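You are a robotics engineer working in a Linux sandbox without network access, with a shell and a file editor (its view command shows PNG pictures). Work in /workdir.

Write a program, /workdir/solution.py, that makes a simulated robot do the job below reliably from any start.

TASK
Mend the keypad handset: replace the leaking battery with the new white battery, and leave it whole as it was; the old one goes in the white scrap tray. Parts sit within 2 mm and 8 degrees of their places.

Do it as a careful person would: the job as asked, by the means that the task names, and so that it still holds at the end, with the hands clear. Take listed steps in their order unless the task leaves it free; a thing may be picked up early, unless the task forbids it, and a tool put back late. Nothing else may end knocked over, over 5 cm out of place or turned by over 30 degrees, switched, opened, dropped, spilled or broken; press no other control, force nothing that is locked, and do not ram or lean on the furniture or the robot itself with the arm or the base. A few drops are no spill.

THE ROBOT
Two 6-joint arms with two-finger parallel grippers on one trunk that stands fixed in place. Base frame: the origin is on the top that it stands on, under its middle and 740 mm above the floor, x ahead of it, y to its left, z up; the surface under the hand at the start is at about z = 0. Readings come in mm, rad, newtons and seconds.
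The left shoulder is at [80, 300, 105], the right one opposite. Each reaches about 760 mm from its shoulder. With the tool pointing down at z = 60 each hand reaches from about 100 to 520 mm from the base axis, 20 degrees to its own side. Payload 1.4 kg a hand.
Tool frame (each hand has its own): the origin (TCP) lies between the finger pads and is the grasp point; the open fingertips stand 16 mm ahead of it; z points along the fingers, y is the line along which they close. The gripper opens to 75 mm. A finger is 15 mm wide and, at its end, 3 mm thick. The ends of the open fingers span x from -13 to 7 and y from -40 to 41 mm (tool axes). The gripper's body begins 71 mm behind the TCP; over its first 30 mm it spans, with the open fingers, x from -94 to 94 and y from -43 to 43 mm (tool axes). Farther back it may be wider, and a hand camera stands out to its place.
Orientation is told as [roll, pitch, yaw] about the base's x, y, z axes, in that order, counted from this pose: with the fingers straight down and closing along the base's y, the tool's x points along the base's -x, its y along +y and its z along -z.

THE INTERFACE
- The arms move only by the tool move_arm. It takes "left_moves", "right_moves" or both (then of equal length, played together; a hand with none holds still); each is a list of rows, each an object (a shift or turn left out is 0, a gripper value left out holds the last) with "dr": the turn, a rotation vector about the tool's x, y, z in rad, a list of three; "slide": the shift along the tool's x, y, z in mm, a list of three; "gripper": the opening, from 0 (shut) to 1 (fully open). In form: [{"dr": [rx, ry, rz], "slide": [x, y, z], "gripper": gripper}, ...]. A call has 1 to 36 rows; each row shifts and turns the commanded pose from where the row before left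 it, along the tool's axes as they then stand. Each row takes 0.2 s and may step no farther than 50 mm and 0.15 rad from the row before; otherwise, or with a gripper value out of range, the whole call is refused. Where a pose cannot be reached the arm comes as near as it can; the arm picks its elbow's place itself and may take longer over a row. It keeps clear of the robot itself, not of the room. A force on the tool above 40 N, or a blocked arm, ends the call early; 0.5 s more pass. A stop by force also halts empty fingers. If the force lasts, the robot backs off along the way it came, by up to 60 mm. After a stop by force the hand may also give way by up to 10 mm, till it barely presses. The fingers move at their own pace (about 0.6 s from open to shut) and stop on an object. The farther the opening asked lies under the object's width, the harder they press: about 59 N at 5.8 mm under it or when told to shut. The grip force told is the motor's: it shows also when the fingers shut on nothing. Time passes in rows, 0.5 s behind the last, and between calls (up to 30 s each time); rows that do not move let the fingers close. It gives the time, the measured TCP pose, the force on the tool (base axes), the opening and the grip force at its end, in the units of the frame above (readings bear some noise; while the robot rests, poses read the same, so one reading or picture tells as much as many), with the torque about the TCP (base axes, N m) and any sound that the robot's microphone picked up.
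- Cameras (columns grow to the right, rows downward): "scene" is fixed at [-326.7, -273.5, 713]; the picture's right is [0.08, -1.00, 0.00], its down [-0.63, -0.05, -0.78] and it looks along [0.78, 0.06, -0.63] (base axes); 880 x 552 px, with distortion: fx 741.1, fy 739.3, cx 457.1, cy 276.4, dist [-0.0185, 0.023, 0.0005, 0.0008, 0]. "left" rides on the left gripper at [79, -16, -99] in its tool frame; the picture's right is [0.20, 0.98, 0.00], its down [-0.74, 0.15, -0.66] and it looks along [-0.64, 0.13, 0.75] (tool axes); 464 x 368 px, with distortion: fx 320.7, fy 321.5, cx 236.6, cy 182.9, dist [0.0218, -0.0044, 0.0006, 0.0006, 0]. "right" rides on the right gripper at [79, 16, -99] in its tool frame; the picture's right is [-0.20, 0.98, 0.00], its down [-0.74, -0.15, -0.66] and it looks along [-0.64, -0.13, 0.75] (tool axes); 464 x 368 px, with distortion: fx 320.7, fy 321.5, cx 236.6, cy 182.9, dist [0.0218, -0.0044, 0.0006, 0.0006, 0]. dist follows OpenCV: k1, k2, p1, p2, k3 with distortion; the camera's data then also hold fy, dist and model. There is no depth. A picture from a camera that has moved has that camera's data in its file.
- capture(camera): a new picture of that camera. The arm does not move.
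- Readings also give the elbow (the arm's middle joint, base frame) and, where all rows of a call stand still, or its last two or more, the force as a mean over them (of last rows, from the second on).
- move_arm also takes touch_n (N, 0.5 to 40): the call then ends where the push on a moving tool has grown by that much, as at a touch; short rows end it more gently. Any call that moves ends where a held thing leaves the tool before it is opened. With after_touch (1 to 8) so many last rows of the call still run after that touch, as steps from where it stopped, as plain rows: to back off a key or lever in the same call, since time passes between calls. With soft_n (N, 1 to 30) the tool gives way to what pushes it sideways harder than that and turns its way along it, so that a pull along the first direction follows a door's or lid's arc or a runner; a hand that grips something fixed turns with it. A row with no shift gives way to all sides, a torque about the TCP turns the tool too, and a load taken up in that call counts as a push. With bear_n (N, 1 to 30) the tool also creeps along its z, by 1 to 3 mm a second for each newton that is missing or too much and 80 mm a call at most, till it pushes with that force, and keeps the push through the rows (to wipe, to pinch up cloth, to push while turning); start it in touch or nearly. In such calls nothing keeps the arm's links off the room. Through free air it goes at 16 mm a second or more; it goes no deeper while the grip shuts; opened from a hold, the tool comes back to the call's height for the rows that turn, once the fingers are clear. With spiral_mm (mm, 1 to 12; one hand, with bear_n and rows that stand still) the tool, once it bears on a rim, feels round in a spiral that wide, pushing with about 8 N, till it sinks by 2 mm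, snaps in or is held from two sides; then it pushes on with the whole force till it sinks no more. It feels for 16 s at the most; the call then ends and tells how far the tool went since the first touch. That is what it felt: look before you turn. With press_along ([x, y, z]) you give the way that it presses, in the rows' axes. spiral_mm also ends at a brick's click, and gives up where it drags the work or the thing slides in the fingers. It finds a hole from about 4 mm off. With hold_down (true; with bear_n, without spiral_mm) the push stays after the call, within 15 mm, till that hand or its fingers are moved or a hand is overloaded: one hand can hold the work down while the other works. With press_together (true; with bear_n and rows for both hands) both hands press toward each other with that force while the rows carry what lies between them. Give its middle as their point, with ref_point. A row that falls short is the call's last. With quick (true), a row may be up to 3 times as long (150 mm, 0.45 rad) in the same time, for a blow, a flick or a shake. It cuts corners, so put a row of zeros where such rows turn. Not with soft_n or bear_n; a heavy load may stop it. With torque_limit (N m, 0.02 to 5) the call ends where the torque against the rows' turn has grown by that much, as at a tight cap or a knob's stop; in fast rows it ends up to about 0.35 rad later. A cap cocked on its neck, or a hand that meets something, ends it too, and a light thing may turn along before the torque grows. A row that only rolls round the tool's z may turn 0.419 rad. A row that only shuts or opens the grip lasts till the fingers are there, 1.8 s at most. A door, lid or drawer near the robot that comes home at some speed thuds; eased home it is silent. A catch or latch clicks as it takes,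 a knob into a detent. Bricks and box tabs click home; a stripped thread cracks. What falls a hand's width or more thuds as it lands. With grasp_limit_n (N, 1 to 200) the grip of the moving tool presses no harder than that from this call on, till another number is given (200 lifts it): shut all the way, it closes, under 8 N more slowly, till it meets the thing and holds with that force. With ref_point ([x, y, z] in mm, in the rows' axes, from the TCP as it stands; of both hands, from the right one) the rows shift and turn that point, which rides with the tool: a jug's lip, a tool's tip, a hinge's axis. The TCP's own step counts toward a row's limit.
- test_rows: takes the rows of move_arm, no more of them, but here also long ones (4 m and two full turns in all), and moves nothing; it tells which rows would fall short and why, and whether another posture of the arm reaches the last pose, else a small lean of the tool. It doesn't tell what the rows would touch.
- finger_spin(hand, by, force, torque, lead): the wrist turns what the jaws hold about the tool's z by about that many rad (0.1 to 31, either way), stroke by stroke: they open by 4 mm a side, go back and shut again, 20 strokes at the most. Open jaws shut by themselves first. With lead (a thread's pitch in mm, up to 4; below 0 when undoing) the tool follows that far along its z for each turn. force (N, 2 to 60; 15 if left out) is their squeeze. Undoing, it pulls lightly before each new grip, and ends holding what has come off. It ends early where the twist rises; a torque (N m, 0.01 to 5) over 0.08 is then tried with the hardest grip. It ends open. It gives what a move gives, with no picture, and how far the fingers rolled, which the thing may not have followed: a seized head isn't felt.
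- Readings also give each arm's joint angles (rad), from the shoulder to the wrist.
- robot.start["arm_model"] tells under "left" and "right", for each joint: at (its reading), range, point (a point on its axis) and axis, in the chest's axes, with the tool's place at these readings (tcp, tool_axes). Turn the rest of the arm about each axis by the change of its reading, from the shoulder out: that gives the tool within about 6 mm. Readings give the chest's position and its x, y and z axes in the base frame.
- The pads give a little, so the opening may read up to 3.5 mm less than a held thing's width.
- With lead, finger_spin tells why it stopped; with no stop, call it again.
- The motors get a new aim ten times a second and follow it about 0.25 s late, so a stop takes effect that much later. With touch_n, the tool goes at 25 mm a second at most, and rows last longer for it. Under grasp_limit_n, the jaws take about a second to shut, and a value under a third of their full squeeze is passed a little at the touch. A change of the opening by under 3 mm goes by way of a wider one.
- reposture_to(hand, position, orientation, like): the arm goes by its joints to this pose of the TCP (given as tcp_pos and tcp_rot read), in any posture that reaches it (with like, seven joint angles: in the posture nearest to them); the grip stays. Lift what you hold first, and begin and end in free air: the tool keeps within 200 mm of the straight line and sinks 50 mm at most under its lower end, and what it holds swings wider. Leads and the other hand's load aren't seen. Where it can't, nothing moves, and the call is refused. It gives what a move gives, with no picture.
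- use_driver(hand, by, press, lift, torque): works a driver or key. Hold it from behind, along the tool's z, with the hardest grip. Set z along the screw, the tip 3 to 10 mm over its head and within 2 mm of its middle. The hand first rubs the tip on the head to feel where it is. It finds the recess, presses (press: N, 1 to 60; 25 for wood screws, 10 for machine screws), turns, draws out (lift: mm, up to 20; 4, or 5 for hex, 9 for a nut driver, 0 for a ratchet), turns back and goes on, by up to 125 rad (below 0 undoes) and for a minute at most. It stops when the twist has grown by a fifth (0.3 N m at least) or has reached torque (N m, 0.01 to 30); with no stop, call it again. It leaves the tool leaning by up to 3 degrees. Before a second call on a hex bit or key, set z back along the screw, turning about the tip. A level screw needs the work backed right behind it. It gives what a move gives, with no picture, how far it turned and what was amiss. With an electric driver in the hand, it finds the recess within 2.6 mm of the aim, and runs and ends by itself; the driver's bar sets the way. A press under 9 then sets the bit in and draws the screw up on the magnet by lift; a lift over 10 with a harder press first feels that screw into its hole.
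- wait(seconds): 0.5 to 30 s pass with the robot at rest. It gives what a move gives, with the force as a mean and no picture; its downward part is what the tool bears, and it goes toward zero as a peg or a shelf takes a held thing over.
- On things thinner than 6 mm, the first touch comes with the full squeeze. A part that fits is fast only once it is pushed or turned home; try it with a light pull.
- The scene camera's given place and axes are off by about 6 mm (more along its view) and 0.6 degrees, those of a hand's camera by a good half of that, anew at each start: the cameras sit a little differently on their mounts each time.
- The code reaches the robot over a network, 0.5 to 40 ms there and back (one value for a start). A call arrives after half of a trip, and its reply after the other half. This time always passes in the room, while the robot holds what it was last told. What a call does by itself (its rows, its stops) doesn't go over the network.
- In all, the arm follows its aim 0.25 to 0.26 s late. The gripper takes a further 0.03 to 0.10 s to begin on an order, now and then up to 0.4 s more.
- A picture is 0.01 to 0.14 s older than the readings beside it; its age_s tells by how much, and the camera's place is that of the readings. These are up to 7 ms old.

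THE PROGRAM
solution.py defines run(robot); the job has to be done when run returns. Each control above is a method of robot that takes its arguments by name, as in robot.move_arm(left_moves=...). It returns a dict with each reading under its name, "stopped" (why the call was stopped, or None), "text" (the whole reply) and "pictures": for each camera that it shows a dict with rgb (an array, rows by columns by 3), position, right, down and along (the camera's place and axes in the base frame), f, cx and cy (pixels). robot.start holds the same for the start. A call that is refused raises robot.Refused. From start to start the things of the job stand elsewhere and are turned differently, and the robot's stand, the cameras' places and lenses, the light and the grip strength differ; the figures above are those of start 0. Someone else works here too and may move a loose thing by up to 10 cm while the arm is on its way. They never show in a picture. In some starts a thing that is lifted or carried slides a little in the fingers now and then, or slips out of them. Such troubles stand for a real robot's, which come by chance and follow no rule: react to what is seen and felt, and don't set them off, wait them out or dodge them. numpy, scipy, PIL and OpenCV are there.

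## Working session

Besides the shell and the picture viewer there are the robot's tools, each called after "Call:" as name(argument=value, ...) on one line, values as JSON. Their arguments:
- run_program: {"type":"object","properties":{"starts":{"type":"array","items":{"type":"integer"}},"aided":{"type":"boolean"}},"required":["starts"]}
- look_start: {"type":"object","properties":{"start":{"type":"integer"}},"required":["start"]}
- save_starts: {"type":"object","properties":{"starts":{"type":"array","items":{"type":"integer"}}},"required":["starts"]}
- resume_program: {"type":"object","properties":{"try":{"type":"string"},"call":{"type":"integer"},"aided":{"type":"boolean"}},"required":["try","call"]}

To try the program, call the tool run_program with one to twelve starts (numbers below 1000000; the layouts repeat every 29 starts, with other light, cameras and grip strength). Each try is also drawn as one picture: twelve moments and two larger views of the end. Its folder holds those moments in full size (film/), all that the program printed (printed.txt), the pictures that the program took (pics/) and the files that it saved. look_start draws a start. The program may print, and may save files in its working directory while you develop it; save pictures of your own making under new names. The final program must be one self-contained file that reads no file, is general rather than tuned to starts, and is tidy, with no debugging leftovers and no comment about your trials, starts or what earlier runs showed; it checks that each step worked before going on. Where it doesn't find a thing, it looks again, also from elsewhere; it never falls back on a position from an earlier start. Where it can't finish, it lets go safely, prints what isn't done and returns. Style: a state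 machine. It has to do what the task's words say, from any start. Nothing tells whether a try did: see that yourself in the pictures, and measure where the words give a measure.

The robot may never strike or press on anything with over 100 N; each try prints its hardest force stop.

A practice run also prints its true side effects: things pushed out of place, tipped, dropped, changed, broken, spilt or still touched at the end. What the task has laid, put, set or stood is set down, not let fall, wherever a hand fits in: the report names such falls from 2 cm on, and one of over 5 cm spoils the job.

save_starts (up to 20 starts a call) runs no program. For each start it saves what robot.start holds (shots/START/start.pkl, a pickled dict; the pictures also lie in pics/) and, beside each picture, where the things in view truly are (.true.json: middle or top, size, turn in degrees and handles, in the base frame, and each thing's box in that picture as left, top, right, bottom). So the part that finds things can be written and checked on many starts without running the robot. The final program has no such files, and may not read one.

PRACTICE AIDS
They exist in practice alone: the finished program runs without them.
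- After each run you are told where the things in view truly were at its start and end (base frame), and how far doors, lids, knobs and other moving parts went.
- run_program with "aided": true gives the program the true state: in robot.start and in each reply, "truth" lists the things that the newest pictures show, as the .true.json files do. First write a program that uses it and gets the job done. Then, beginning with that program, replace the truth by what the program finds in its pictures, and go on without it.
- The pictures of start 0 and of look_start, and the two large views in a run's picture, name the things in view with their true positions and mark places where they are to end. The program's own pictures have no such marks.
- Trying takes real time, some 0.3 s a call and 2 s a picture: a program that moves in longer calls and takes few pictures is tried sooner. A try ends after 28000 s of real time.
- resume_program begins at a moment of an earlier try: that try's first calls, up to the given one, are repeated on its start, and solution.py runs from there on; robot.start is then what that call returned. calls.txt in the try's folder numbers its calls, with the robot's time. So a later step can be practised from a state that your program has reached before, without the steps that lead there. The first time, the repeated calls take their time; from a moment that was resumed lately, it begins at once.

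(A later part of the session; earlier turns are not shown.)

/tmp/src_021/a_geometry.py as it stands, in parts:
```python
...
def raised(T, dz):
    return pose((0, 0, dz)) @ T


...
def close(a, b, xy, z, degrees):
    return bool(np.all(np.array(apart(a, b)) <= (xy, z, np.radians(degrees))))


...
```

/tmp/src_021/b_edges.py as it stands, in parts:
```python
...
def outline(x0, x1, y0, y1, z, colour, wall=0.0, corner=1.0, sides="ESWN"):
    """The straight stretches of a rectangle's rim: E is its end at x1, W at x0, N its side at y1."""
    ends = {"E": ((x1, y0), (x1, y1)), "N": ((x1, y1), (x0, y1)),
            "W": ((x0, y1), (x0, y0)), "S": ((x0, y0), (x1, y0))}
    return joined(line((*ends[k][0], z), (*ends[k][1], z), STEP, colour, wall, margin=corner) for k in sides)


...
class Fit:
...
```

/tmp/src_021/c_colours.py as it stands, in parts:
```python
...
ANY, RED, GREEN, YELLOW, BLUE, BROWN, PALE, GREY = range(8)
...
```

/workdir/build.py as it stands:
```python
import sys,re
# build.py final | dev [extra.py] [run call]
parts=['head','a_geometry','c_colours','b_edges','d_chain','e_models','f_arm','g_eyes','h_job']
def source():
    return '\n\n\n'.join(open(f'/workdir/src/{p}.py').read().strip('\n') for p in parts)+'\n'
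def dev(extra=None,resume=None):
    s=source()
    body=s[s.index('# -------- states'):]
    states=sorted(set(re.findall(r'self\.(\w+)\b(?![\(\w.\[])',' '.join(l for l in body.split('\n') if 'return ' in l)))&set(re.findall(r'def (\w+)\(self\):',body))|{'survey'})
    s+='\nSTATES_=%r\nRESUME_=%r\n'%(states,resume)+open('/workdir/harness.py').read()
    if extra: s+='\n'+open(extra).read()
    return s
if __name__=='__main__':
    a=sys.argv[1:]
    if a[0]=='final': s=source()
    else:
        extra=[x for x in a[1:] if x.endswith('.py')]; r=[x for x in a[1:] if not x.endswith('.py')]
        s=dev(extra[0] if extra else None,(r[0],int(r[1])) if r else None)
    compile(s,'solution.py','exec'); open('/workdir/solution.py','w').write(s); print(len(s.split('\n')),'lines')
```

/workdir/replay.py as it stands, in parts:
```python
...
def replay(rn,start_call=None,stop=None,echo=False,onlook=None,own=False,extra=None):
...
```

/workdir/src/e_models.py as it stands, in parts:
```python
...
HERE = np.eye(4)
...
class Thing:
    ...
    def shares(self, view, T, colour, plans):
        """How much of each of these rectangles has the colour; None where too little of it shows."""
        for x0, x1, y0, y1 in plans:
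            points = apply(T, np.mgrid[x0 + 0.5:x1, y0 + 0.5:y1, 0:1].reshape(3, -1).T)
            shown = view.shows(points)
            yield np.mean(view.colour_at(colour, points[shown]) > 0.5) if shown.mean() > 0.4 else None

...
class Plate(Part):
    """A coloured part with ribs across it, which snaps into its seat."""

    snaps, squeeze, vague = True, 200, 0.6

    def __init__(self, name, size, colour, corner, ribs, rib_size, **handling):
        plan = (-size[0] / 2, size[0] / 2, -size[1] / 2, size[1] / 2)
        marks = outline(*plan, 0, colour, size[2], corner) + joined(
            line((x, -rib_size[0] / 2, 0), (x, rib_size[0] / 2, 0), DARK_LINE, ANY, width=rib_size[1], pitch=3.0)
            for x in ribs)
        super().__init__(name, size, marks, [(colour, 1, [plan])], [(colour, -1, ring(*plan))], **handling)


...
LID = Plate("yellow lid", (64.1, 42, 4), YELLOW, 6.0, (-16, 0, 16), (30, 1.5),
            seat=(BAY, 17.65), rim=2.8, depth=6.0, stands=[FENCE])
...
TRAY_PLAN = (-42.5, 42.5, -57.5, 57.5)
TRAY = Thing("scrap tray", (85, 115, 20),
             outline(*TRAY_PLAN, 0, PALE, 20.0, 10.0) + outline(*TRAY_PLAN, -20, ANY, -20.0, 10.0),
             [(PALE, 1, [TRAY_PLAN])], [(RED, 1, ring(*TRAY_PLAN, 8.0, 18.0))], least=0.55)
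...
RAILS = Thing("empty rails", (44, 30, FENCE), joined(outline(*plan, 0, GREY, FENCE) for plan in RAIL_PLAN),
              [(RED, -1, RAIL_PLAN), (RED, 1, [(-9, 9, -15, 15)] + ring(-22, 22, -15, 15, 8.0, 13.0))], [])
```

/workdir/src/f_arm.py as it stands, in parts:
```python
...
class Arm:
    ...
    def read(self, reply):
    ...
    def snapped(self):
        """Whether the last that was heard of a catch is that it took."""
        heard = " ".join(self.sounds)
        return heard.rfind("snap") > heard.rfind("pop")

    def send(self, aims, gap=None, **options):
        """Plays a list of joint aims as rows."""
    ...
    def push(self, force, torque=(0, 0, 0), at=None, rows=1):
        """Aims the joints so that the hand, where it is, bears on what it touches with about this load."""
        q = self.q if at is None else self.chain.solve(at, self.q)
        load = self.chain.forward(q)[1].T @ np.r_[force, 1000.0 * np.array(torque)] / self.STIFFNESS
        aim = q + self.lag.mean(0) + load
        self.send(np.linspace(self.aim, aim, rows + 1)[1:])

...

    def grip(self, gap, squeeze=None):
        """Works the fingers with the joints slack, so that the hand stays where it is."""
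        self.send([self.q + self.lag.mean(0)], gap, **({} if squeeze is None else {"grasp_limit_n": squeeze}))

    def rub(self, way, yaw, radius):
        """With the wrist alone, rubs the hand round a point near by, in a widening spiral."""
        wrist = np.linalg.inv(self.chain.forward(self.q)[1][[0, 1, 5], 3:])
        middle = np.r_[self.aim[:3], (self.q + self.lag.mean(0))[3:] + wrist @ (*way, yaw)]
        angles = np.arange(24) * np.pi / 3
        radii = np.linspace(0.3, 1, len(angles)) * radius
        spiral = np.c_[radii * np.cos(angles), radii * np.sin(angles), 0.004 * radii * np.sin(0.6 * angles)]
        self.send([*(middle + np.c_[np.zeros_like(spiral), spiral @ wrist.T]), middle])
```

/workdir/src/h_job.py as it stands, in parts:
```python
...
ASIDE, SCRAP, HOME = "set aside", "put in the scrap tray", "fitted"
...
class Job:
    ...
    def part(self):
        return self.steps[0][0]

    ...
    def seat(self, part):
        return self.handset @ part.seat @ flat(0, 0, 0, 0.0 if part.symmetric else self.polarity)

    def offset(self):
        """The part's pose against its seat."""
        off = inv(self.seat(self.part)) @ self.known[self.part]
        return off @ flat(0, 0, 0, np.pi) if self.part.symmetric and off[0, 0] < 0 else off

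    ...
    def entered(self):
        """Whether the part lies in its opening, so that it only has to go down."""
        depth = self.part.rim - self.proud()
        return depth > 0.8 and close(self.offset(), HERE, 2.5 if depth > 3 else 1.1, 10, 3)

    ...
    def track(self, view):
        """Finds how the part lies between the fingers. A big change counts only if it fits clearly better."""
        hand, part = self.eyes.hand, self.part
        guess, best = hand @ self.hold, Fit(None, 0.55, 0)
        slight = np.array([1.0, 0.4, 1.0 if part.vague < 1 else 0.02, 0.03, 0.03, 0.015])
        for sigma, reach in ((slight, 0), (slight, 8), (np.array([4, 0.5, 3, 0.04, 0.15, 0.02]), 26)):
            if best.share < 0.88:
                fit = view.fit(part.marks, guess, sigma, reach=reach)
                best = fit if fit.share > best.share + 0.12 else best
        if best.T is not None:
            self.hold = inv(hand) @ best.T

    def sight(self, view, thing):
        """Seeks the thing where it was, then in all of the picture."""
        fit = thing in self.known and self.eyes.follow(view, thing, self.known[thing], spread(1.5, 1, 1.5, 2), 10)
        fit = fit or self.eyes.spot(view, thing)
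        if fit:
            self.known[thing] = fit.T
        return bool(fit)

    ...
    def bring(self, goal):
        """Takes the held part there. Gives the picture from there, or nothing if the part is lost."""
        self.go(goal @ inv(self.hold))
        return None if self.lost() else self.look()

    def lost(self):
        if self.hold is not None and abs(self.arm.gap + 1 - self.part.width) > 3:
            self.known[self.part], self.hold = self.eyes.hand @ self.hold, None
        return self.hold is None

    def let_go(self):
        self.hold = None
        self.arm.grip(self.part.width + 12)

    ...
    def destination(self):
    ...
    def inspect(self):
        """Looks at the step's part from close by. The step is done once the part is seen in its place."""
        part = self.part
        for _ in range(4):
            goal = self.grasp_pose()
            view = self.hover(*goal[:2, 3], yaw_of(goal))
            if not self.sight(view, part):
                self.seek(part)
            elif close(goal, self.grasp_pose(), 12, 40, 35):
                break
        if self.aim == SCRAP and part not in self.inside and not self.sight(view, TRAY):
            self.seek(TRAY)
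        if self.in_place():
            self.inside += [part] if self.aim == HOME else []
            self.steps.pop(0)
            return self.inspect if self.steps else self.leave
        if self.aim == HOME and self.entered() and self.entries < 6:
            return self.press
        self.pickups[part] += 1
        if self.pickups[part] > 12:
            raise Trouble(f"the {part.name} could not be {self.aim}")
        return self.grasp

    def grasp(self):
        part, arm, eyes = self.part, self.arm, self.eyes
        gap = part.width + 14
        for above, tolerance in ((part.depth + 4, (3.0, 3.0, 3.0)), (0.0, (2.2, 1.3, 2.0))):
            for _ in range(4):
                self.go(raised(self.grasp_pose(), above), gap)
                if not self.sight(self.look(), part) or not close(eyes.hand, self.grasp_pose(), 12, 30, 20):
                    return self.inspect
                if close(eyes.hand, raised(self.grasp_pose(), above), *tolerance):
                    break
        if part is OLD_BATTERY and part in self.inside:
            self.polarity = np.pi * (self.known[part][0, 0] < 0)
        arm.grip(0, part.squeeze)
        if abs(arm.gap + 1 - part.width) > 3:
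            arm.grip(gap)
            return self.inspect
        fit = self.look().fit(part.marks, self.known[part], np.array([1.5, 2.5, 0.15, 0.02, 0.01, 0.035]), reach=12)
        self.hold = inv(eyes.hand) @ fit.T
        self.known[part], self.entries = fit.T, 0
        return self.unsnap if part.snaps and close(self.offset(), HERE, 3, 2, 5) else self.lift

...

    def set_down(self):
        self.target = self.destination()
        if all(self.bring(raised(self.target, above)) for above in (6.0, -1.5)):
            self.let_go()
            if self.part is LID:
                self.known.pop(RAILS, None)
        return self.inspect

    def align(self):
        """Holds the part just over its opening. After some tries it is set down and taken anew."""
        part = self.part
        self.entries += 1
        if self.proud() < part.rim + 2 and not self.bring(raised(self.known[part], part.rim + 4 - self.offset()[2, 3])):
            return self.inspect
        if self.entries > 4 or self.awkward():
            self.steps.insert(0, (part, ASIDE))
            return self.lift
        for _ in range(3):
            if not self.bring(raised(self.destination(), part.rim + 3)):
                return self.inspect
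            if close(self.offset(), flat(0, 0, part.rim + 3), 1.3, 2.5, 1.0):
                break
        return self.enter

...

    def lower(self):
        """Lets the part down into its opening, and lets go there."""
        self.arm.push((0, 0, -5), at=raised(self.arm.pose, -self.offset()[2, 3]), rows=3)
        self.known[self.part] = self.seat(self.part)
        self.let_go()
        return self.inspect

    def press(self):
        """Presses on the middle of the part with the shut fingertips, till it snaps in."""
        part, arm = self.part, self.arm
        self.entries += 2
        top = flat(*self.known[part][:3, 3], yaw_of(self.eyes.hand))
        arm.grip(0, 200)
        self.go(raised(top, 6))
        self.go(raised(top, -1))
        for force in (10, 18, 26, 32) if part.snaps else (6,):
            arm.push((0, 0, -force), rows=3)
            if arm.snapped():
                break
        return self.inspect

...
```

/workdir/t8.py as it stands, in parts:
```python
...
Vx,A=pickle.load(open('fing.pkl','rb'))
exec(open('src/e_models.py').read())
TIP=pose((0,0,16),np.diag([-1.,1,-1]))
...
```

View /workdir/v/a.png

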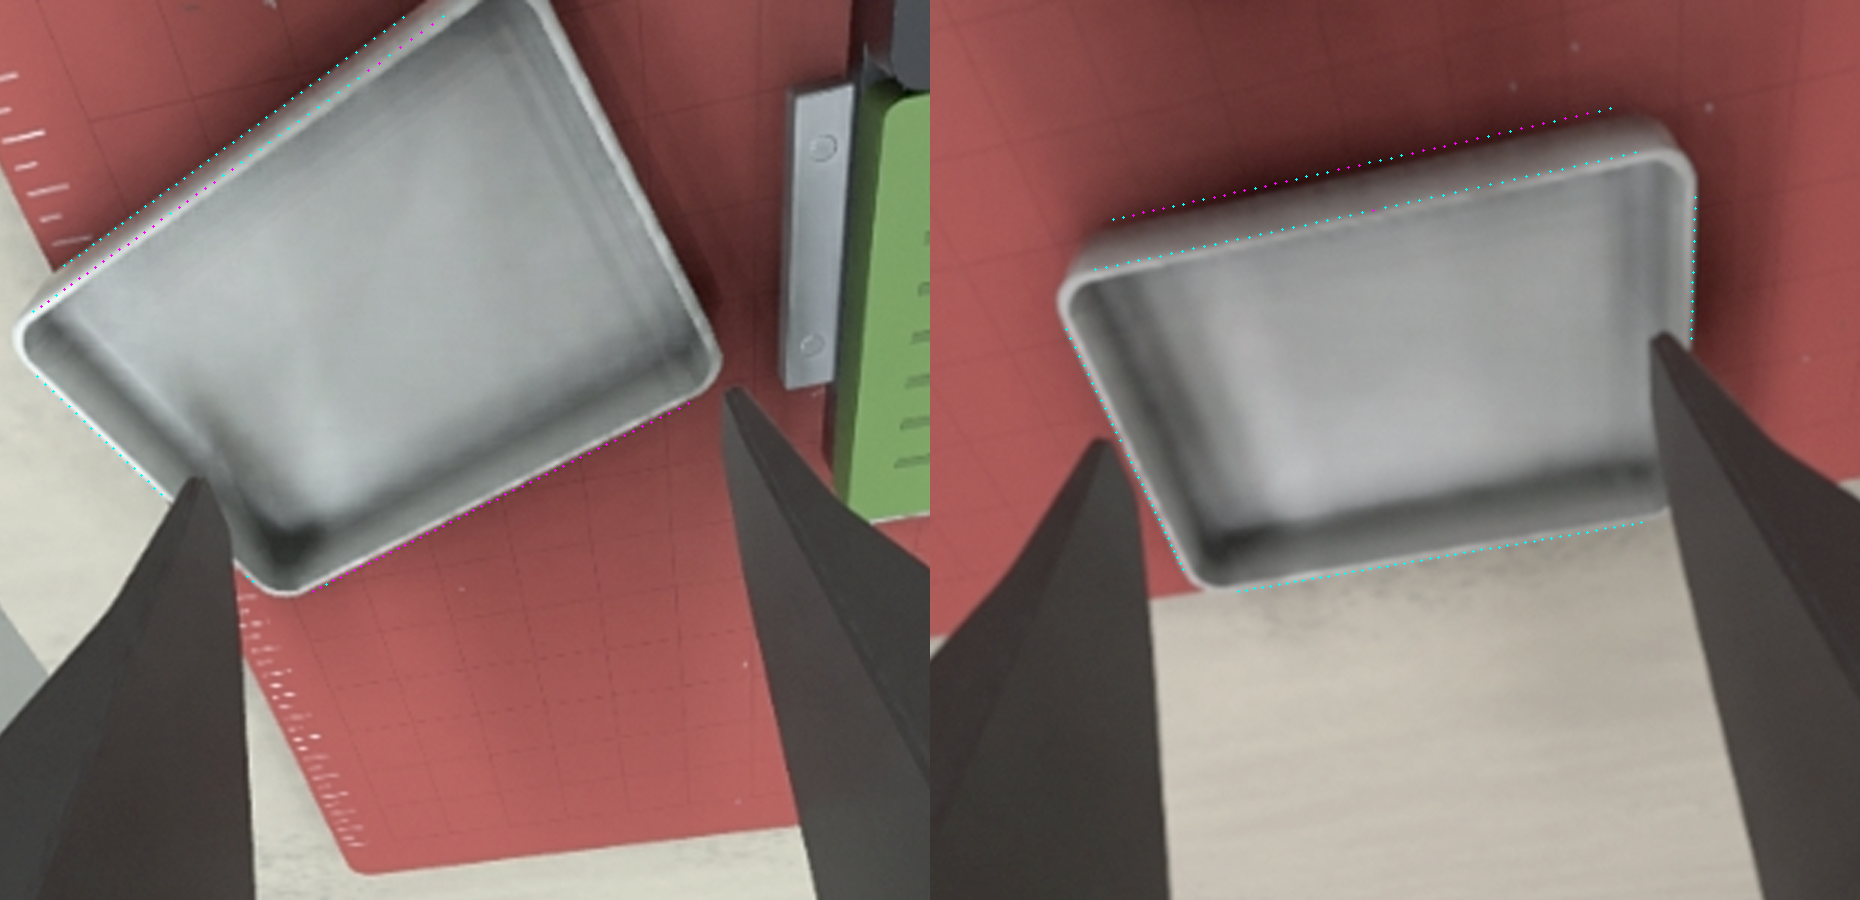

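```bash
cd /workdir; python - <<'E'
s=open('src/e_models.py').read()
s=s.replace("outline(*TRAY_PLAN, 0, PALE, 20.0, 10.0) + outline(*TRAY_PLAN, -20, ANY, -20.0, 10.0),","outline(*TRAY_PLAN, -1, PALE, 19.0, 10.0) + outline(-41.7, 41.7, -56.7, 56.7, -20, ANY, -19.0, 10.0)[::3],")
s=s.replace("if shown.mean() > 0.4 else None","if shown.mean() > 0.25 else None")
open('src/e_models.py','w').write(s)
s=open('src/f_arm.py').read()
a=s.index("    def grip(self"); b=s.index("    def rub(self")
s=s[:a]+'''    def grip(self, gap, **options):
        """Works the fingers with the joints slack, so that the hand stays where it is."""
        self.send([self.q + self.lag.mean(0)], gap, **options)

    def shut(self, width, squeeze):
        """Shuts the fingers. Tells whether they have stopped at this width."""
        for _ in range(3):
            self.grip(0, grasp_limit_n=squeeze)
            if self.gap < width + 1:
                break
        return self.spans(width)

    def spans(self, width):
        return abs(self.gap + 1 - width) < 3

'''+s[b:]
open('src/f_arm.py','w').write(s)
s=open('src/h_job.py').read()
s=s.replace("abs(self.arm.gap + 1 - self.part.width) > 3:\n            self.known","not self.arm.spans(self.part.width):\n            self.known")
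s=s.replace('''        arm.grip(0, part.squeeze)
        if abs(arm.gap + 1 - part.width) > 3:
''','''        if not arm.shut(part.width, part.squeeze):
''')
s=s.replace("        arm.grip(0, 200)\n","        arm.shut(1, 200)\n")
s=s.replace('''            self.steps.pop(0)
''','''            self.steps.pop(0)
            self.arm.sounds.clear()
''')
s=s.replace("self.entered() and self.entries < 6:","self.entered() and not self.arm.snapped() and self.entries < 6:")
s=s.replace("        return self.unsnap if part.snaps and close(self.offset(), HERE, 3, 2, 5) else self.lift","        return self.unsnap if part.snaps and (arm.snapped() or close(self.offset(), HERE, 3, 2, 5)) else self.lift")
a=s.index("    def lower(self"); b=s.index("    def press(self")
s=s[:a]+'''    def lower(self):
        """Lets the part down into its opening, and lets go there with no load on it, lest it latch askew."""
        arm, height = self.arm, self.offset()[2, 3]
        if height > 2:
            arm.push((0, 0, -4), at=raised(arm.pose, 0.5 - height), rows=3)
        arm.push((0, 0, 0 if arm.snapped() else 1.5))
        self.known[self.part] = self.seat(self.part)
        self.let_go()
        return self.inspect

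'''+s[b:]
open('src/h_job.py','w').write(s)
E
python - <<'E'
from replay import replay
G=replay('023_start7',None,84,echo=True)
E
```

```text
== survey [green cover set aside] call 0 t=0.0
    move miss [0.89 0.08 0.28] [0.28 0.   0.04] F [2.6 0.  0.3] gap 75.0
    move miss [ 0.44 -0.36  1.25] [ 0.01 -0.17 -0.22] F [0.5 0.  1.2] gap 75.0
    move miss [-0.82 -0.35 -1.15] [-0.16 -0.08  0.27] F [-4.1  0.2 -2.2] gap 75.0
  look#7 hand (-12.08 -91.42 70.80 | 1.0 0.4 0.5) d9.2
    sight new battery False None 
    sight scrap tray False None 0.39/92 0.40/91 0.40/92 0.17/66 0.22/63 0.24/63
    sight empty rails False None 0.30/61 0.28/61 0.30/61 0.13/60 0.10/58 0.13/60 0.20/64 0.20/64
    move miss [ 0.33 -0.95  1.25] [0.12 0.08 0.1 ] F [3.2 1.1 0.5] gap 75.0
  look#9 hand (-147.02 -39.81 70.77 | -0.5 -0.5 0.1) d4.8
    sight new battery True (-140.08 -80.10 12.75 | 0.0 -0.0 0.2) 0.59/70 0.58/71 0.59/69 0.96/74 0.96/74 0.95/74 0.35/52 0.35/52
    sight scrap tray False None 0.56/73 0.56/73 0.56/73
    sight empty rails True (-139.97 10.02 6.75 | -0.0 -0.0 0.1) 1.00/64 1.00/64 1.00/64 0.33/64 0.31/64 0.33/64 0.12/64 0.12/64
    move miss [-1.44  0.52  0.34] [ 0.35 -0.11 -0.12] F [-3.6 -3.  -1.6] gap 75.0
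  look#11 hand (-9.42 63.57 72.19 | 0.3 -0.4 0.1) d4.1
    sight scrap tray False None 0.54/74 0.59/71 0.56/73 0.05/62 0.18/50 0.22/50
    move miss [ 2.2  -0.03  1.48] [ 0.96 -3.26  0.03] F [-6.2 -0.8 -2. ] gap 75.0
  look#13 hand (115.39 0.25 69.47 | 0.9 -3.3 0.1) d2.6?
    sight scrap tray True (150.70 -0.57 20.01 | -0.0 -0.0 -0.1) 0.89/158 0.90/157 0.90/155 0.15/172 0.14/171 0.28/169
== inspect [green cover set aside] call 13 t=32.1
    move miss [-0.67  0.45 -0.2 ] [ 0.01  0.28 -0.02] F [4.8 1.1 0.4] gap 75.0
  look#15 hand (14.59 0.26 43.06 | -0.2 0.5 -0.1) d1.5
    sight green cover True (14.43 -0.01 19.63 | 0.0 0.0 0.0) 1.00/195 1.00/195
== grasp [green cover set aside] call 15 t=35.7
    move miss [ 0.31 -0.2   0.51] [ 0.05 -0.08  0.01] F [ 0.4 -1.   1. ] gap 64.0
  look#17 hand (15.57 0.76 25.34 | 0.2 -0.4 0.1) d1.7
    sight green cover True (14.43 0.03 19.65 | -0.0 -0.0 -0.1) 0.89/199 0.91/199
    move miss [-0.42 -0.61  0.55] [ 0.02  0.03 -0.17] F [ 0.8 -0.7  2.5] gap 64.0
  look#19 hand (13.59 0.13 11.98 | 0.0 0.0 -0.1) d0.8
    sight green cover True (14.43 0.03 19.64 | -0.0 0.0 -0.0) 0.90/199 0.91/199
    grip (0,) {'grasp_limit_n': 200} (13.39 -0.13 12.37 | -0.2 0.0 -0.0) F [ 0.4 -0.1  0.1] gap 48.9
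  look#21 hand (13.54 -0.09 11.88 | -0.0 0.0 -0.1) d0.5
== unsnap [green cover set aside] call 21 t=41.4
    shift () {'yaw': 0.12, 'rows': 2} (12.64 0.39 12.08 | 0.4 0.1 1.3) F [-3.2  0.   0.4] gap 48.9
    shift ((0, 0, 3),)  (12.22 0.19 12.38 | 0.4 0.2 1.4) F [-3.8 -0.7 -1.2] gap 48.9
      >> None heard: pop
    shift ((0, 0, 3),)  (12.10 0.20 13.95 | 0.5 0.4 2.1) F [-4.2 -2.1 -4.7] gap 48.9
    shift ((0, 0, 3),)  (12.00 0.10 14.93 | 0.5 0.4 2.1) F [-5.8 -1.2 -5.6] gap 48.9
    move miss [ 0.67 -0.96 -0.1 ] [-0.17  0.11 -0.41] F [ 0.4  0.7 -2.9] gap 48.9
== lift [green cover set aside] call 26 t=45.9
    move miss [-0.99  0.51 -0.79] [-0.02  0.43  0.07] F [-0.8 -0.1 -1.5] gap 48.9
  look#28 hand (13.96 -0.03 35.59 | -0.2 0.3 -0.4) d0.9? hold (0.92 0.02 7.72 | 0.1 0.0 0.1) 1.00/158
== carry [green cover set aside] call 28 t=46.7
    move miss [-0.49  0.32 -1.6 ] [-0.14 -0.06 -0.11] F [3.7 1.1 0.5] gap 48.9
  look#30 hand (11.97 -83.91 33.96 | -0.3 0.3 -0.2) d1.0 hold (0.90 0.03 7.72 | 0.2 0.0 0.1) 1.00/158 err (-1.08 0.16 30.68 | -0.1 0.3 -0.2)
== set_down [green cover set aside] call 30 t=49.0
    move miss [-0.45  0.62  0.45] [ 0.12  0.15 -0.05] F [-0.8 -0.4  1.2] gap 48.9
  look#32 hand (13.35 -81.72 10.37 | -0.1 -0.1 -0.3) d2.4 hold (0.85 -0.02 7.85 | -0.0 0.1 -0.0) 1.00/159 err (0.18 -1.73 7.22 | -0.1 0.0 -0.4)
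    move miss [-0.99  0.05  2.03] [-0.01 -0.    0.33] F [-2.9 -1.   3.1] gap 48.9
  look#34 hand (12.22 -79.83 3.76 | -0.0 -0.1 0.3) d0.1 hold (0.85 -0.02 7.84 | -0.1 0.1 -0.0) 1.00/159 err (-0.94 0.15 0.60 | -0.1 0.0 0.2)
    grip (62,)  (12.46 -80.34 3.56 | -0.1 -0.3 0.2) F [-0.5  0.   0.2] gap 62.1
== inspect [green cover set aside] call 35 t=53.5
    move miss [-1.37 -0.92 -0.45] [ 0.02  0.36 -0.17] F [ 0.   0.9 -2.7] gap 62.1
    move miss [-0.98  1.49 -1.02] [0.15 0.1  0.22] F [-2.8  0.1 -0.9] gap 75.1
  look#38 hand (12.65 -79.25 41.06 | 0.2 0.0 0.5) d0.9?
    sight green cover True (13.00 -79.75 11.79 | -0.2 0.1 0.3) 1.00/193
== inspect [yellow lid set aside] call 38 t=55.7
    move miss [-0.33  1.23 -0.42] [0.   0.18 0.08] F [-3.8 -2.8 -2.2] gap 75.1
  look#40 hand (13.96 2.19 42.10 | 0.2 0.0 0.2) d1.2
    sight yellow lid True (13.50 0.29 18.26 | -0.1 0.1 0.7) 1.00/100
== grasp [yellow lid set aside] call 40 t=58.3
    move miss [ 0.98 -0.79  0.35] [ 0.11 -0.1  -0.18] F [ 0.7 -0.1  1.6] gap 55.7
  look#42 hand (13.01 1.03 22.69 | -0.0 0.2 0.6) d2.0
    sight yellow lid True (13.76 0.25 17.67 | -0.0 -0.0 0.7) 1.00/116 1.00/116
    move miss [-0.39  0.46  0.22] [ 0.04  0.24 -0.03] F [-0.1  0.7  1.8] gap 55.7
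  look#44 hand (13.46 0.95 11.60 | -0.0 0.3 0.8) d0.4
    sight yellow lid True (13.77 0.24 17.66 | -0.0 -0.0 0.7) 0.97/116 0.97/116
    grip (0,) {'grasp_limit_n': 200} (13.10 1.15 12.18 | -0.2 0.2 1.0) F [2.  0.6 0.9] gap 40.9
  look#46 hand (13.36 0.11 11.48 | -0.2 0.2 0.8) d1.3
== unsnap [yellow lid set aside] call 46 t=62.9
    shift () {'yaw': 0.12, 'rows': 2} (12.32 0.84 11.30 | -0.0 0.5 1.9) F [-4.4 -1.6  0.2] gap 40.9
      >> None heard: pop
    shift ((0, 0, 3),)  (12.89 -0.19 13.13 | 0.4 0.5 5.5) F [-2.  -1.1 -0.3] gap 40.9
    shift ((0, 0, 3),)  (13.00 -0.39 16.01 | 0.6 0.5 6.7) F [-2.3  0.1 -1.6] gap 40.9
    move miss [-0.23 -1.2  -1.51] [-0.02  0.46  0.17] F [-1.7 -1.1 -2.7] gap 40.9
== lift [yellow lid set aside] call 50 t=66.7
    move miss [-0.42  0.37 -0.27] [ 0.01 -0.06  0.15] F [ 0.9  0.6 -1.7] gap 40.9
  look#52 hand (12.85 0.38 30.42 | -0.1 0.5 1.1) d1.1 hold (0.44 0.04 5.95 | -0.2 -0.4 -0.3) 0.94/82 err (-0.56 80.44 25.36 | -0.3 0.1 0.7)
== carry [yellow lid set aside] call 52 t=67.4
    move miss [-0.69  0.48 -0.71] [-0.11 -0.26 -0.28] F [3.  2.2 0.5] gap 40.9
  look#54 hand (-64.53 4.72 30.84 | -0.1 0.6 0.1) d1.0? hold (0.28 0.04 6.23 | -0.1 0.1 -0.3) 0.98/82 err (75.77 -5.37 26.32 | -0.3 0.6 -0.3)
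    move miss [-1.44 -2.68  0.3 ] [-0.45  0.29 -0.32] F [2.4 2.4 1.4] gap 40.9
  look#56 hand (-140.90 7.23 30.80 | -0.4 -0.0 0.2) d0.9 hold (0.26 0.03 6.23 | -0.1 0.2 -0.3) 0.99/82 err (-0.67 -2.70 26.28 | -0.5 0.2 -0.2)
== set_down [yellow lid set aside] call 56 t=71.2
    move miss [-0.32  0.18 -0.38] [0.05 0.31 0.11] F [-0.8 -0.4  0.8] gap 40.9
  look#58 hand (-140.23 9.84 10.41 | -0.1 -0.1 0.4) d0.5 hold (0.24 0.05 6.38 | 0.0 -0.2 -0.3) 1.00/82 err (-0.03 -0.11 6.04 | -0.1 -0.3 0.0)
    move miss [-0.22 -0.52  1.57] [ 0.08  0.1  -0.12] F [-1.1  0.4  6.5] gap 40.9
  look#60 hand (-141.12 10.53 4.41 | 0.2 0.3 0.5) d1.3 hold (0.21 0.05 6.42 | 0.1 -0.2 -0.3) 1.00/82 err (-0.91 0.55 0.08 | 0.3 0.1 0.2)
    grip (54,)  (-141.42 10.59 4.50 | 0.0 0.3 0.6) F [0.4 0.3 0.4] gap 53.8
== inspect [yellow lid set aside] call 61 t=75.8
    move miss [-0.32 -0.25  0.01] [-0.02  0.01  0.1 ] F [-0.1  0.2 -1.8] gap 53.8
    move miss [ 0.35 -0.23  0.43] [ 0.22 -0.21  0.07] F [ 0.6  0.4 -2.3] gap 74.8
  look#64 hand (-140.11 10.40 42.37 | 0.3 -0.2 0.3) d0.4
    sight yellow lid True (-140.79 10.63 10.76 | -0.0 -0.0 0.4) 1.00/100 1.00/100
== inspect [leaking battery put in the scrap tray] call 64 t=78.0
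    move miss [ 1.04 -0.2   0.23] [ 0.18 -0.17  0.06] F [-5.5 -1.6 -1.1] gap 74.8
  look#66 hand (14.89 1.61 42.54 | 0.2 -0.4 0.2) d1.8
    sight leaking battery True (14.15 -0.03 13.76 | -0.0 -0.0 -0.0) 0.95/100 0.95/100
== grasp [leaking battery put in the scrap tray] call 66 t=81.2
    move miss [ 0.16  0.51 -0.12] [ 0.14 -0.15  0.04] F [0.1 0.1 2.3] gap 48.1
  look#68 hand (13.70 0.37 17.54 | 0.1 0.0 0.1) d0.6
    sight leaking battery True (14.14 -0.03 13.76 | -0.0 0.0 0.0) 0.95/100 0.95/100
    move miss [-0.09  0.46 -0.06] [0.08 0.09 0.07] F [2.1 0.5 0.9] gap 48.1
  look#70 hand (14.05 0.39 8.69 | 0.1 0.2 0.1) d0.0
    sight leaking battery True (14.12 -0.08 13.77 | -0.0 0.0 0.0) 0.96/100 0.96/100
    grip (0,) {'grasp_limit_n': 30} (13.86 0.38 8.99 | 0.1 0.2 0.1) F [-2.4 -1.6  0.2] gap 33.2
  look#72 hand (14.08 0.15 8.56 | 0.0 0.2 0.1) d0.5
== lift [leaking battery put in the scrap tray] call 72 t=85.1
    move miss [-1.42  0.53 -2.89] [-0.31  0.47  0.09] F [ 0.4  1.3 -1.8] gap 33.1
  look#74 hand (13.17 -0.20 30.31 | -0.1 0.6 0.1) d1.2 hold (-0.03 0.12 5.25 | -0.7 -0.1 -0.3) 0.94/65 err (153.16 -10.34 24.81 | -0.8 0.5 -0.4)
== carry [leaking battery put in the scrap tray] call 74 t=86.7
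    move miss [ 2.02  0.51 -2.3 ] [-0.66 -2.11 -0.06] F [ 0.9  0.8 -0.6] gap 33.1
  look#76 hand (83.10 -0.37 30.73 | -0.2 -2.1 0.2) d1.1? hold (-0.05 0.06 5.26 | -0.6 0.1 -0.2) 0.92/66 err (-67.84 -0.11 25.99 | -0.8 -2.0 0.4)
    sight scrap tray False (150.70 -0.57 20.01 | -0.0 -0.0 -0.1) 0.93/59 0.77/62 0.00/39 0.00/37 0.00/37
    move miss [ 2.47  2.21 -0.36] [-0.27 -3.57  0.02] F [-9.8 -2.2 -2.5] gap 33.1
  look#78 UNPLACED hand (153.13 1.29 33.32 | 0.2 -3.7 0.1) d0.0? hold (-0.06 0.08 5.26 | -0.5 -0.3 -0.1) 0.89/66 err (2.03 1.92 28.57 | -0.3 -4.0 0.2)
    sight scrap tray False (150.70 -0.57 20.01 | -0.0 -0.0 -0.1) 0.22/113 0.22/113 0.27/150 0.63/147 0.53/148
    move miss [-1.31  1.3  -8.96] [ 0.93 -3.05 -0.04] F [5.6 1.9 0.4] gap 33.1
  look#80 hand (145.97 -2.21 29.38 | 0.6 -3.1 -0.1) d5.5? hold (0.89 0.11 5.26 | -0.4 -1.8 -0.0) 0.69/67 err (-4.12 -1.60 24.69 | 0.3 -4.9 -0.0)
    sight scrap tray True (150.24 -0.06 20.67 | -0.1 -0.1 0.0) 0.98/128 0.73/128
    move miss [6.84 1.62 1.59] [ 0.33 -7.25 -0.34] F [-8.8 -3.1 -3.5] gap 33.1
  look#82 hand (154.84 -1.87 33.24 | 0.5 -5.1 -0.4) d3.6? hold (1.62 -0.39 2.89 | -0.4 -1.1 -0.1) 0.83/66 err (5.95 -2.23 26.25 | 0.0 -6.3 -0.4)
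    sight scrap tray True (150.35 -0.30 20.75 | 0.3 -0.4 0.0) 0.89/106 0.64/106
== set_down [leaking battery put in the scrap tray] call 82 t=94.3
    move miss [ 6.4   2.61 22.64] [ 1.24 -6.58 -0.07] F [8.5 0.3 2.4] gap 33.1
  look#84 hand (156.34 1.98 36.41 | 1.5 -5.7 -0.2) d1.7? hold (1.64 -0.42 2.89 | -0.4 -1.0 -0.1) 0.83/66 err (7.33 1.79 29.44 | 1.1 -6.8 -0.3)
calls 84 pics 36 real 30 t 96.1 states 20 grasps 3
```

```bash
cd /workdir; python - <<'E'
s=open('src/h_job.py').read()
s=s.replace("Fit(None, 0.55, 0)","Fit(None, 0.45, 0)").replace("if best.share < 0.88:","if best.share < 0.8:").replace("best.share + 0.12","best.share + 0.2")
a=s.index("    def set_down(self"); b=s.index("    def align(self")
s=s[:a]+'''    def set_down(self):
        self.target = self.destination()
        for above in (6.0, -1.5):
            view = self.bring(raised(self.target, above))
            if not view:
                return self.inspect
            if self.aim == SCRAP and self.sight(view, TRAY):
                self.target = self.destination()
        if self.part is LID:
            self.known.pop(RAILS, None)
        self.let_go()
        return self.inspect

'''+s[b:]
open('src/h_job.py','w').write(s)
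s=open('src/e_models.py').read()
s=s.replace("True, 200, 0.6","True, 200, 0.9")
open('src/e_models.py','w').write(s)
E
python build.py dev
```

```text
1424 lines
```

Call:
run_program(starts=[7,13,0,1,6,8,9,11])

```text
start 7: the program ran to its end; ended at 247 s after 251 calls; force stops 0; side effects: none; picture: runs/025_start7/film.png
truly, at the start (base frame, mm): new white battery middle [220.0, -240.0, 19.0], turned 0.0 degrees; green battery cover middle [375.0, -160.0, 23.0], turned 0.0 degrees; scrap top [510.0, -160.0, 13.0], turned 0.0 degrees; red work board middle [360.0, -180.0, 8.0], turned 0.0 degrees; keypad handset middle [360.0, -160.0, 19.0], turned 0.0 degrees; battery change leaflet middle [411.0, 123.0, 133.0], turned -6.0 degrees; white scrap tray middle [510.0, -160.0, 19.0], turned 0.0 degrees; yellow polishing cloth middle [789.0, 108.0, 16.0]
truly, at the end (base frame, mm): green battery cover middle [375.0, -160.0, 23.0], turned 0.0 degrees; leaking battery middle [506.0, -156.0, 16.0], turned 1.0 degrees; scrap top [511.0, -160.0, 13.0], turned 0.0 degrees; white scrap tray middle [511.0, -160.0, 19.0], turned 0.0 degrees; battery change leaflet middle [411.0, 123.0, 133.0], turned -6.0 degrees; keypad handset middle [360.0, -160.0, 19.0], turned 0.0 degrees; red work board middle [360.0, -180.0, 8.0], turned 0.0 degrees; yellow polishing cloth middle [789.0, 108.0, 16.0]
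calls 251 pics 99 real 571 t 246.7 states 66 grasps 8

start 13: the program ran to its end; ended at 210 s after 208 calls; force stops 0; side effects: none; picture: runs/025_start13/film.png
truly, at the start (base frame, mm): new white battery middle [220.0, -240.0, 19.0], turned 0.0 degrees; green battery cover middle [375.0, -160.0, 23.0], turned 0.0 degrees; scrap top [357.0, -278.0, 13.0], turned -159.0 degrees; white scrap tray middle [357.0, -278.0, 19.0], turned -159.0 degrees; battery change leaflet middle [342.0, 159.0, 133.0], turned 4.0 degrees; red work board middle [360.0, -180.0, 8.0], turned 0.0 degrees; keypad handset middle [360.0, -160.0, 19.0], turned 0.0 degrees; yellow polishing cloth middle [789.0, 108.0, 16.0]
truly, at the end (base frame, mm): green battery cover middle [374.0, -160.0, 23.0], turned 0.0 degrees; leaking battery middle [358.0, -279.0, 16.0], turned 0.0 degrees; scrap top [357.0, -281.0, 13.0], turned -159.0 degrees; white scrap tray middle [357.0, -281.0, 19.0], turned -159.0 degrees; battery change leaflet middle [342.0, 159.0, 133.0], turned 4.0 degrees; red work board middle [360.0, -180.0, 8.0], turned 0.0 degrees; keypad handset middle [360.0, -160.0, 19.0], turned 0.0 degrees; yellow polishing cloth middle [789.0, 108.0, 16.0]
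calls 208 pics 84 real 489 t 210.5 states 51 grasps 6

start 0: the program ran to its end; ended at 188 s after 185 calls; force stops 0; side effects: none; picture: runs/025_start0/film.png
truly, at the start (base frame, mm): new white battery middle [220.0, -240.0, 19.0], turned 0.0 degrees; green battery cover middle [375.0, -160.0, 23.0], turned 0.0 degrees; scrap top [510.0, -160.0, 13.0], turned 0.0 degrees; red work board middle [360.0, -180.0, 8.0], turned 0.0 degrees; keypad handset middle [360.0, -160.0, 19.0], turned 0.0 degrees; battery change leaflet middle [376.0, 128.0, 133.0], turned -10.0 degrees; white scrap tray middle [510.0, -160.0, 19.0], turned 0.0 degrees; yellow polishing cloth middle [789.0, 108.0, 16.0]
truly, at the end (base frame, mm): green battery cover middle [375.0, -160.0, 23.0], turned 0.0 degrees; leaking battery middle [510.0, -160.0, 16.0], turned 0.0 degrees; scrap top [510.0, -160.0, 13.0], turned 0.0 degrees; white scrap tray middle [510.0, -160.0, 19.0], turned 0.0 degrees; battery change leaflet middle [376.0, 128.0, 133.0], turned -10.0 degrees; keypad handset middle [360.0, -160.0, 19.0], turned 0.0 degrees; red work board middle [360.0, -180.0, 8.0], turned 0.0 degrees; yellow polishing cloth middle [789.0, 108.0, 16.0]
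calls 185 pics 74 real 434 t 188.2 states 51 grasps 6

start 1: the program ran to its end; ended at 255 s after 251 calls; force stops 0; side effects: none; picture: runs/025_start1/film.png
truly, at the start (base frame, mm): new white battery middle [220.0, -240.0, 19.0], turned 0.0 degrees; green battery cover middle [375.0, -160.0, 23.0], turned 0.0 degrees; scrap top [510.0, -160.0, 13.0], turned 0.0 degrees; red work board middle [360.0, -180.0, 8.0], turned 0.0 degrees; keypad handset middle [360.0, -160.0, 19.0], turned 0.0 degrees; white scrap tray middle [510.0, -160.0, 19.0], turned 0.0 degrees; battery change leaflet middle [295.0, 110.0, 133.0], turned 3.0 degrees
truly, at the end (base frame, mm): green battery cover middle [375.0, -160.0, 23.0], turned 0.0 degrees; leaking battery middle [512.0, -159.0, 16.0], turned 0.0 degrees; scrap top [510.0, -160.0, 13.0], turned 0.0 degrees; white scrap tray middle [510.0, -160.0, 19.0], turned 0.0 degrees; keypad handset middle [360.0, -160.0, 19.0], turned 0.0 degrees; red work board middle [360.0, -180.0, 8.0], turned 0.0 degrees; battery change leaflet middle [295.0, 110.0, 133.0], turned 3.0 degrees; yellow polishing cloth middle [789.0, 108.0, 16.0]
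calls 251 pics 93 real 575 t 255.0 states 71 grasps 8

start 6: the program ran to its end; ended at 194 s after 188 calls; force stops 0; side effects: none; picture: runs/025_start6/film.png
truly, at the start (base frame, mm): new white battery middle [220.0, -240.0, 19.0], turned 0.0 degrees; green battery cover middle [375.0, -160.0, 23.0], turned 0.0 degrees; scrap top [510.0, -160.0, 13.0], turned 0.0 degrees; red work board middle [360.0, -180.0, 8.0], turned 0.0 degrees; battery change leaflet middle [405.0, 168.0, 133.0], turned -6.0 degrees; keypad handset middle [360.0, -160.0, 19.0], turned 0.0 degrees; white scrap tray middle [510.0, -160.0, 19.0], turned 0.0 degrees
truly, at the end (base frame, mm): green battery cover middle [374.0, -160.0, 23.0], turned 1.0 degrees; leaking battery middle [511.0, -160.0, 16.0], turned 0.0 degrees; scrap top [510.0, -160.0, 13.0], turned 0.0 degrees; white scrap tray middle [510.0, -160.0, 19.0], turned 0.0 degrees; battery change leaflet middle [405.0, 168.0, 133.0], turned -6.0 degrees; keypad handset middle [360.0, -160.0, 19.0], turned 0.0 degrees; red work board middle [360.0, -180.0, 8.0], turned 0.0 degrees; yellow polishing cloth middle [789.0, 108.0, 16.0]
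calls 188 pics 75 real 470 t 194.1 states 51 grasps 6

start 8: the program ran to its end; ended at 204 s after 193 calls; force stops 0; side effects: none; picture: runs/025_start8/film.png
truly, at the start (base frame, mm): new white battery middle [220.0, -240.0, 19.0], turned 0.0 degrees; green battery cover middle [375.0, -160.0, 23.0], turned 0.0 degrees; scrap top [510.0, -160.0, 13.0], turned 0.0 degrees; battery change leaflet middle [380.0, 169.0, 133.0], turned 2.0 degrees; red work board middle [360.0, -180.0, 8.0], turned 0.0 degrees; keypad handset middle [360.0, -160.0, 19.0], turned 0.0 degrees; white scrap tray middle [510.0, -160.0, 19.0], turned 0.0 degrees; yellow polishing cloth middle [789.0, 108.0, 16.0]
truly, at the end (base frame, mm): green battery cover middle [375.0, -160.0, 23.0], turned 0.0 degrees; leaking battery middle [510.0, -160.0, 16.0], turned 0.0 degrees; scrap top [510.0, -160.0, 13.0], turned 0.0 degrees; white scrap tray middle [510.0, -160.0, 19.0], turned 0.0 degrees; battery change leaflet middle [380.0, 169.0, 133.0], turned 2.0 degrees; keypad handset middle [360.0, -160.0, 19.0], turned 0.0 degrees; red work board middle [360.0, -180.0, 8.0], turned 0.0 degrees; yellow polishing cloth middle [789.0, 108.0, 16.0]
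calls 193 pics 76 real 473 t 204.4 states 51 grasps 6

start 9: the program ran to its end; ended at 195 s after 176 calls; force stops 0; side effects: none; picture: runs/025_start9/film.png
truly, at the start (base frame, mm): new white battery middle [220.0, -240.0, 19.0], turned 0.0 degrees; green battery cover middle [375.0, -160.0, 23.0], turned 0.0 degrees; scrap top [510.0, -160.0, 13.0], turned 0.0 degrees; battery change leaflet middle [398.0, 142.0, 133.0], turned -6.0 degrees; red work board middle [360.0, -180.0, 8.0], turned 0.0 degrees; keypad handset middle [360.0, -160.0, 19.0], turned 0.0 degrees; white scrap tray middle [510.0, -160.0, 19.0], turned 0.0 degrees
truly, at the end (base frame, mm): green battery cover middle [375.0, -160.0, 23.0], turned 0.0 degrees; leaking battery middle [513.0, -160.0, 16.0], turned 0.0 degrees; scrap top [510.0, -160.0, 13.0], turned 0.0 degrees; white scrap tray middle [510.0, -160.0, 19.0], turned 0.0 degrees; battery change leaflet middle [398.0, 142.0, 133.0], turned -6.0 degrees; keypad handset middle [360.0, -160.0, 19.0], turned 0.0 degrees; red work board middle [360.0, -180.0, 8.0], turned 0.0 degrees; yellow polishing cloth middle [789.0, 108.0, 16.0]
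calls 176 pics 72 real 451 t 195.5 states 49 grasps 6

start 11: the program ran to its end; ended at 246 s after 219 calls; force stops 0; side effects: none; picture: runs/025_start11/film.png
truly, at the start (base frame, mm): new white battery middle [220.0, -240.0, 19.0], turned 0.0 degrees; green battery cover middle [375.0, -160.0, 23.0], turned 0.0 degrees; scrap top [510.0, -160.0, 13.0], turned 0.0 degrees; red work board middle [360.0, -180.0, 8.0], turned 0.0 degrees; keypad handset middle [360.0, -160.0, 19.0], turned 0.0 degrees; battery change leaflet middle [365.0, 125.0, 133.0], turned -7.0 degrees; white scrap tray middle [510.0, -160.0, 19.0], turned 0.0 degrees; grey work board middle [625.0, 70.0, -156.0], turned 0.0 degrees; yellow polishing cloth middle [789.0, 108.0, 16.0]
truly, at the end (base frame, mm): green battery cover middle [374.0, -160.0, 23.0], turned 0.0 degrees; leaking battery middle [510.0, -159.0, 16.0], turned 0.0 degrees; scrap top [510.0, -160.0, 13.0], turned 0.0 degrees; white scrap tray middle [510.0, -160.0, 19.0], turned 0.0 degrees; battery change leaflet middle [365.0, 125.0, 133.0], turned -7.0 degrees; keypad handset middle [360.0, -160.0, 19.0], turned 0.0 degrees; red work board middle [360.0, -180.0, 8.0], turned 0.0 degrees; grey work board middle [625.0, 70.0, -156.0], turned 0.0 degrees; yellow polishing cloth middle [789.0, 108.0, 16.0]
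calls 219 pics 88 real 613 t 246.5 states 55 grasps 6
```

```bash
cd /workdir && ls && wc -l src/* && cat ins.py && cat tr.sh && cat build.py && ls runs | tail -20
```

```text
__pycache__
build.py
collect.py
dev.py
eng.py
fing.pkl
harness.py
ins.py
jl.py
lib.py
mont.py
mv.py
pics
posed.pkl
replay.py
repose.py
runs
shots
solution.py
src
start0
t1.py
t10.py
t11.py
t12.py
t13.py
t14.py
t15.py
t16.py
t17.py
t2.py
t3.py
t4.py
t5.py
t6.py
t7.py
t8.py
t9.py
tr.sh
v
views.pkl
vis0.py
x1.py
x2.py
x3.py
   68 src/a_geometry.py
  250 src/b_edges.py
   23 src/c_colours.py
   46 src/d_chain.py
  148 src/e_models.py
  131 src/f_arm.py
  231 src/g_eyes.py
  403 src/h_job.py
    7 src/head.py
 1307 total
import sys,re
for rn in sys.argv[1:]:
    on=False; last='?'
    for l in open(f'runs/{rn}/trace.txt'):
        if l.startswith('=='):
            on='fitted' in l and any(k in l for k in ('press','align','enter','lower')) or (on and 'inspect' in l and 'fitted' in l and last in l)
            last=l.split('[')[1].split(']')[0]
            if on and 'align' in l: print('\n'+rn[4:],l.split()[2][1:],end=': ')
            elif on: print(l.split()[1][:2],end=' ')
        elif on:
            if 'err' in l:
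                v=[float(x) for x in re.findall(r'-?\d+\.\d+',l.split('err')[1])]; print('[%.1f %.1f %.1f]'%tuple(v[:3]) if max(map(abs,v[3:]))<.8 else '[%.1f %.1f %.1f|%.1f %.1f %.1f]'%tuple(v),end=' ')
            elif 'heard' in l: print(l.split('heard:')[1].strip().upper(),end=' ')
            elif l.strip().startswith('push'): print('P'+l.split('((')[1].split(')')[0].split('-')[-1],end=' ')
            elif l.strip().startswith('rub'): print('RUB',end=' ')
            elif 'sight' in l: print('=>',l[l.index('('):].strip()[:52],end='')
print()
#!/bin/bash
# tr.sh run from-regex n-lines [nomove]
awk -v p="$2" '$0~p{f=1} f' runs/$1/trace.txt | { if [ -n "$4" ]; then grep -v "move miss"; else cat; fi; } | grep -v "None stops so far" | head -$3 | sed 's/ hold (\([^)]*\))/ h(\1)/' | cut -c1-190
import sys,re
# build.py final | dev [extra.py] [run call]
parts=['head','a_geometry','c_colours','b_edges','d_chain','e_models','f_arm','g_eyes','h_job']
def source():
    return '\n\n\n'.join(open(f'/workdir/src/{p}.py').read().strip('\n') for p in parts)+'\n'
def dev(extra=None,resume=None):
    s=source()
    body=s[s.index('# -------- states'):]
    states=sorted(set(re.findall(r'self\.(\w+)\b(?![\(\w.\[])',' '.join(l for l in body.split('\n') if 'return ' in l)))&set(re.findall(r'def (\w+)\(self\):',body))|{'survey'})
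    s+='\nSTATES_=%r\nRESUME_=%r\n'%(states,resume)+open('/workdir/harness.py').read()
    if extra: s+='\n'+open(extra).read()
    return s
if __name__=='__main__':
    a=sys.argv[1:]
    if a[0]=='final': s=source()
    else:
        extra=[x for x in a[1:] if x.endswith('.py')]; r=[x for x in a[1:] if not x.endswith('.py')]
        s=dev(extra[0] if extra else None,(r[0],int(r[1])) if r else None)
    compile(s,'solution.py','exec'); open('/workdir/solution.py','w').write(s); print(len(s.split('\n')),'lines')
019_start2
019_start5
019_start7
020_start2
021_start5
021_start7
022_start5
023_start13
023_start3
023_start5
023_start7
024_start13
025_start0
025_start1
025_start11
025_start13
025_start6
025_start7
025_start8
025_start9
```

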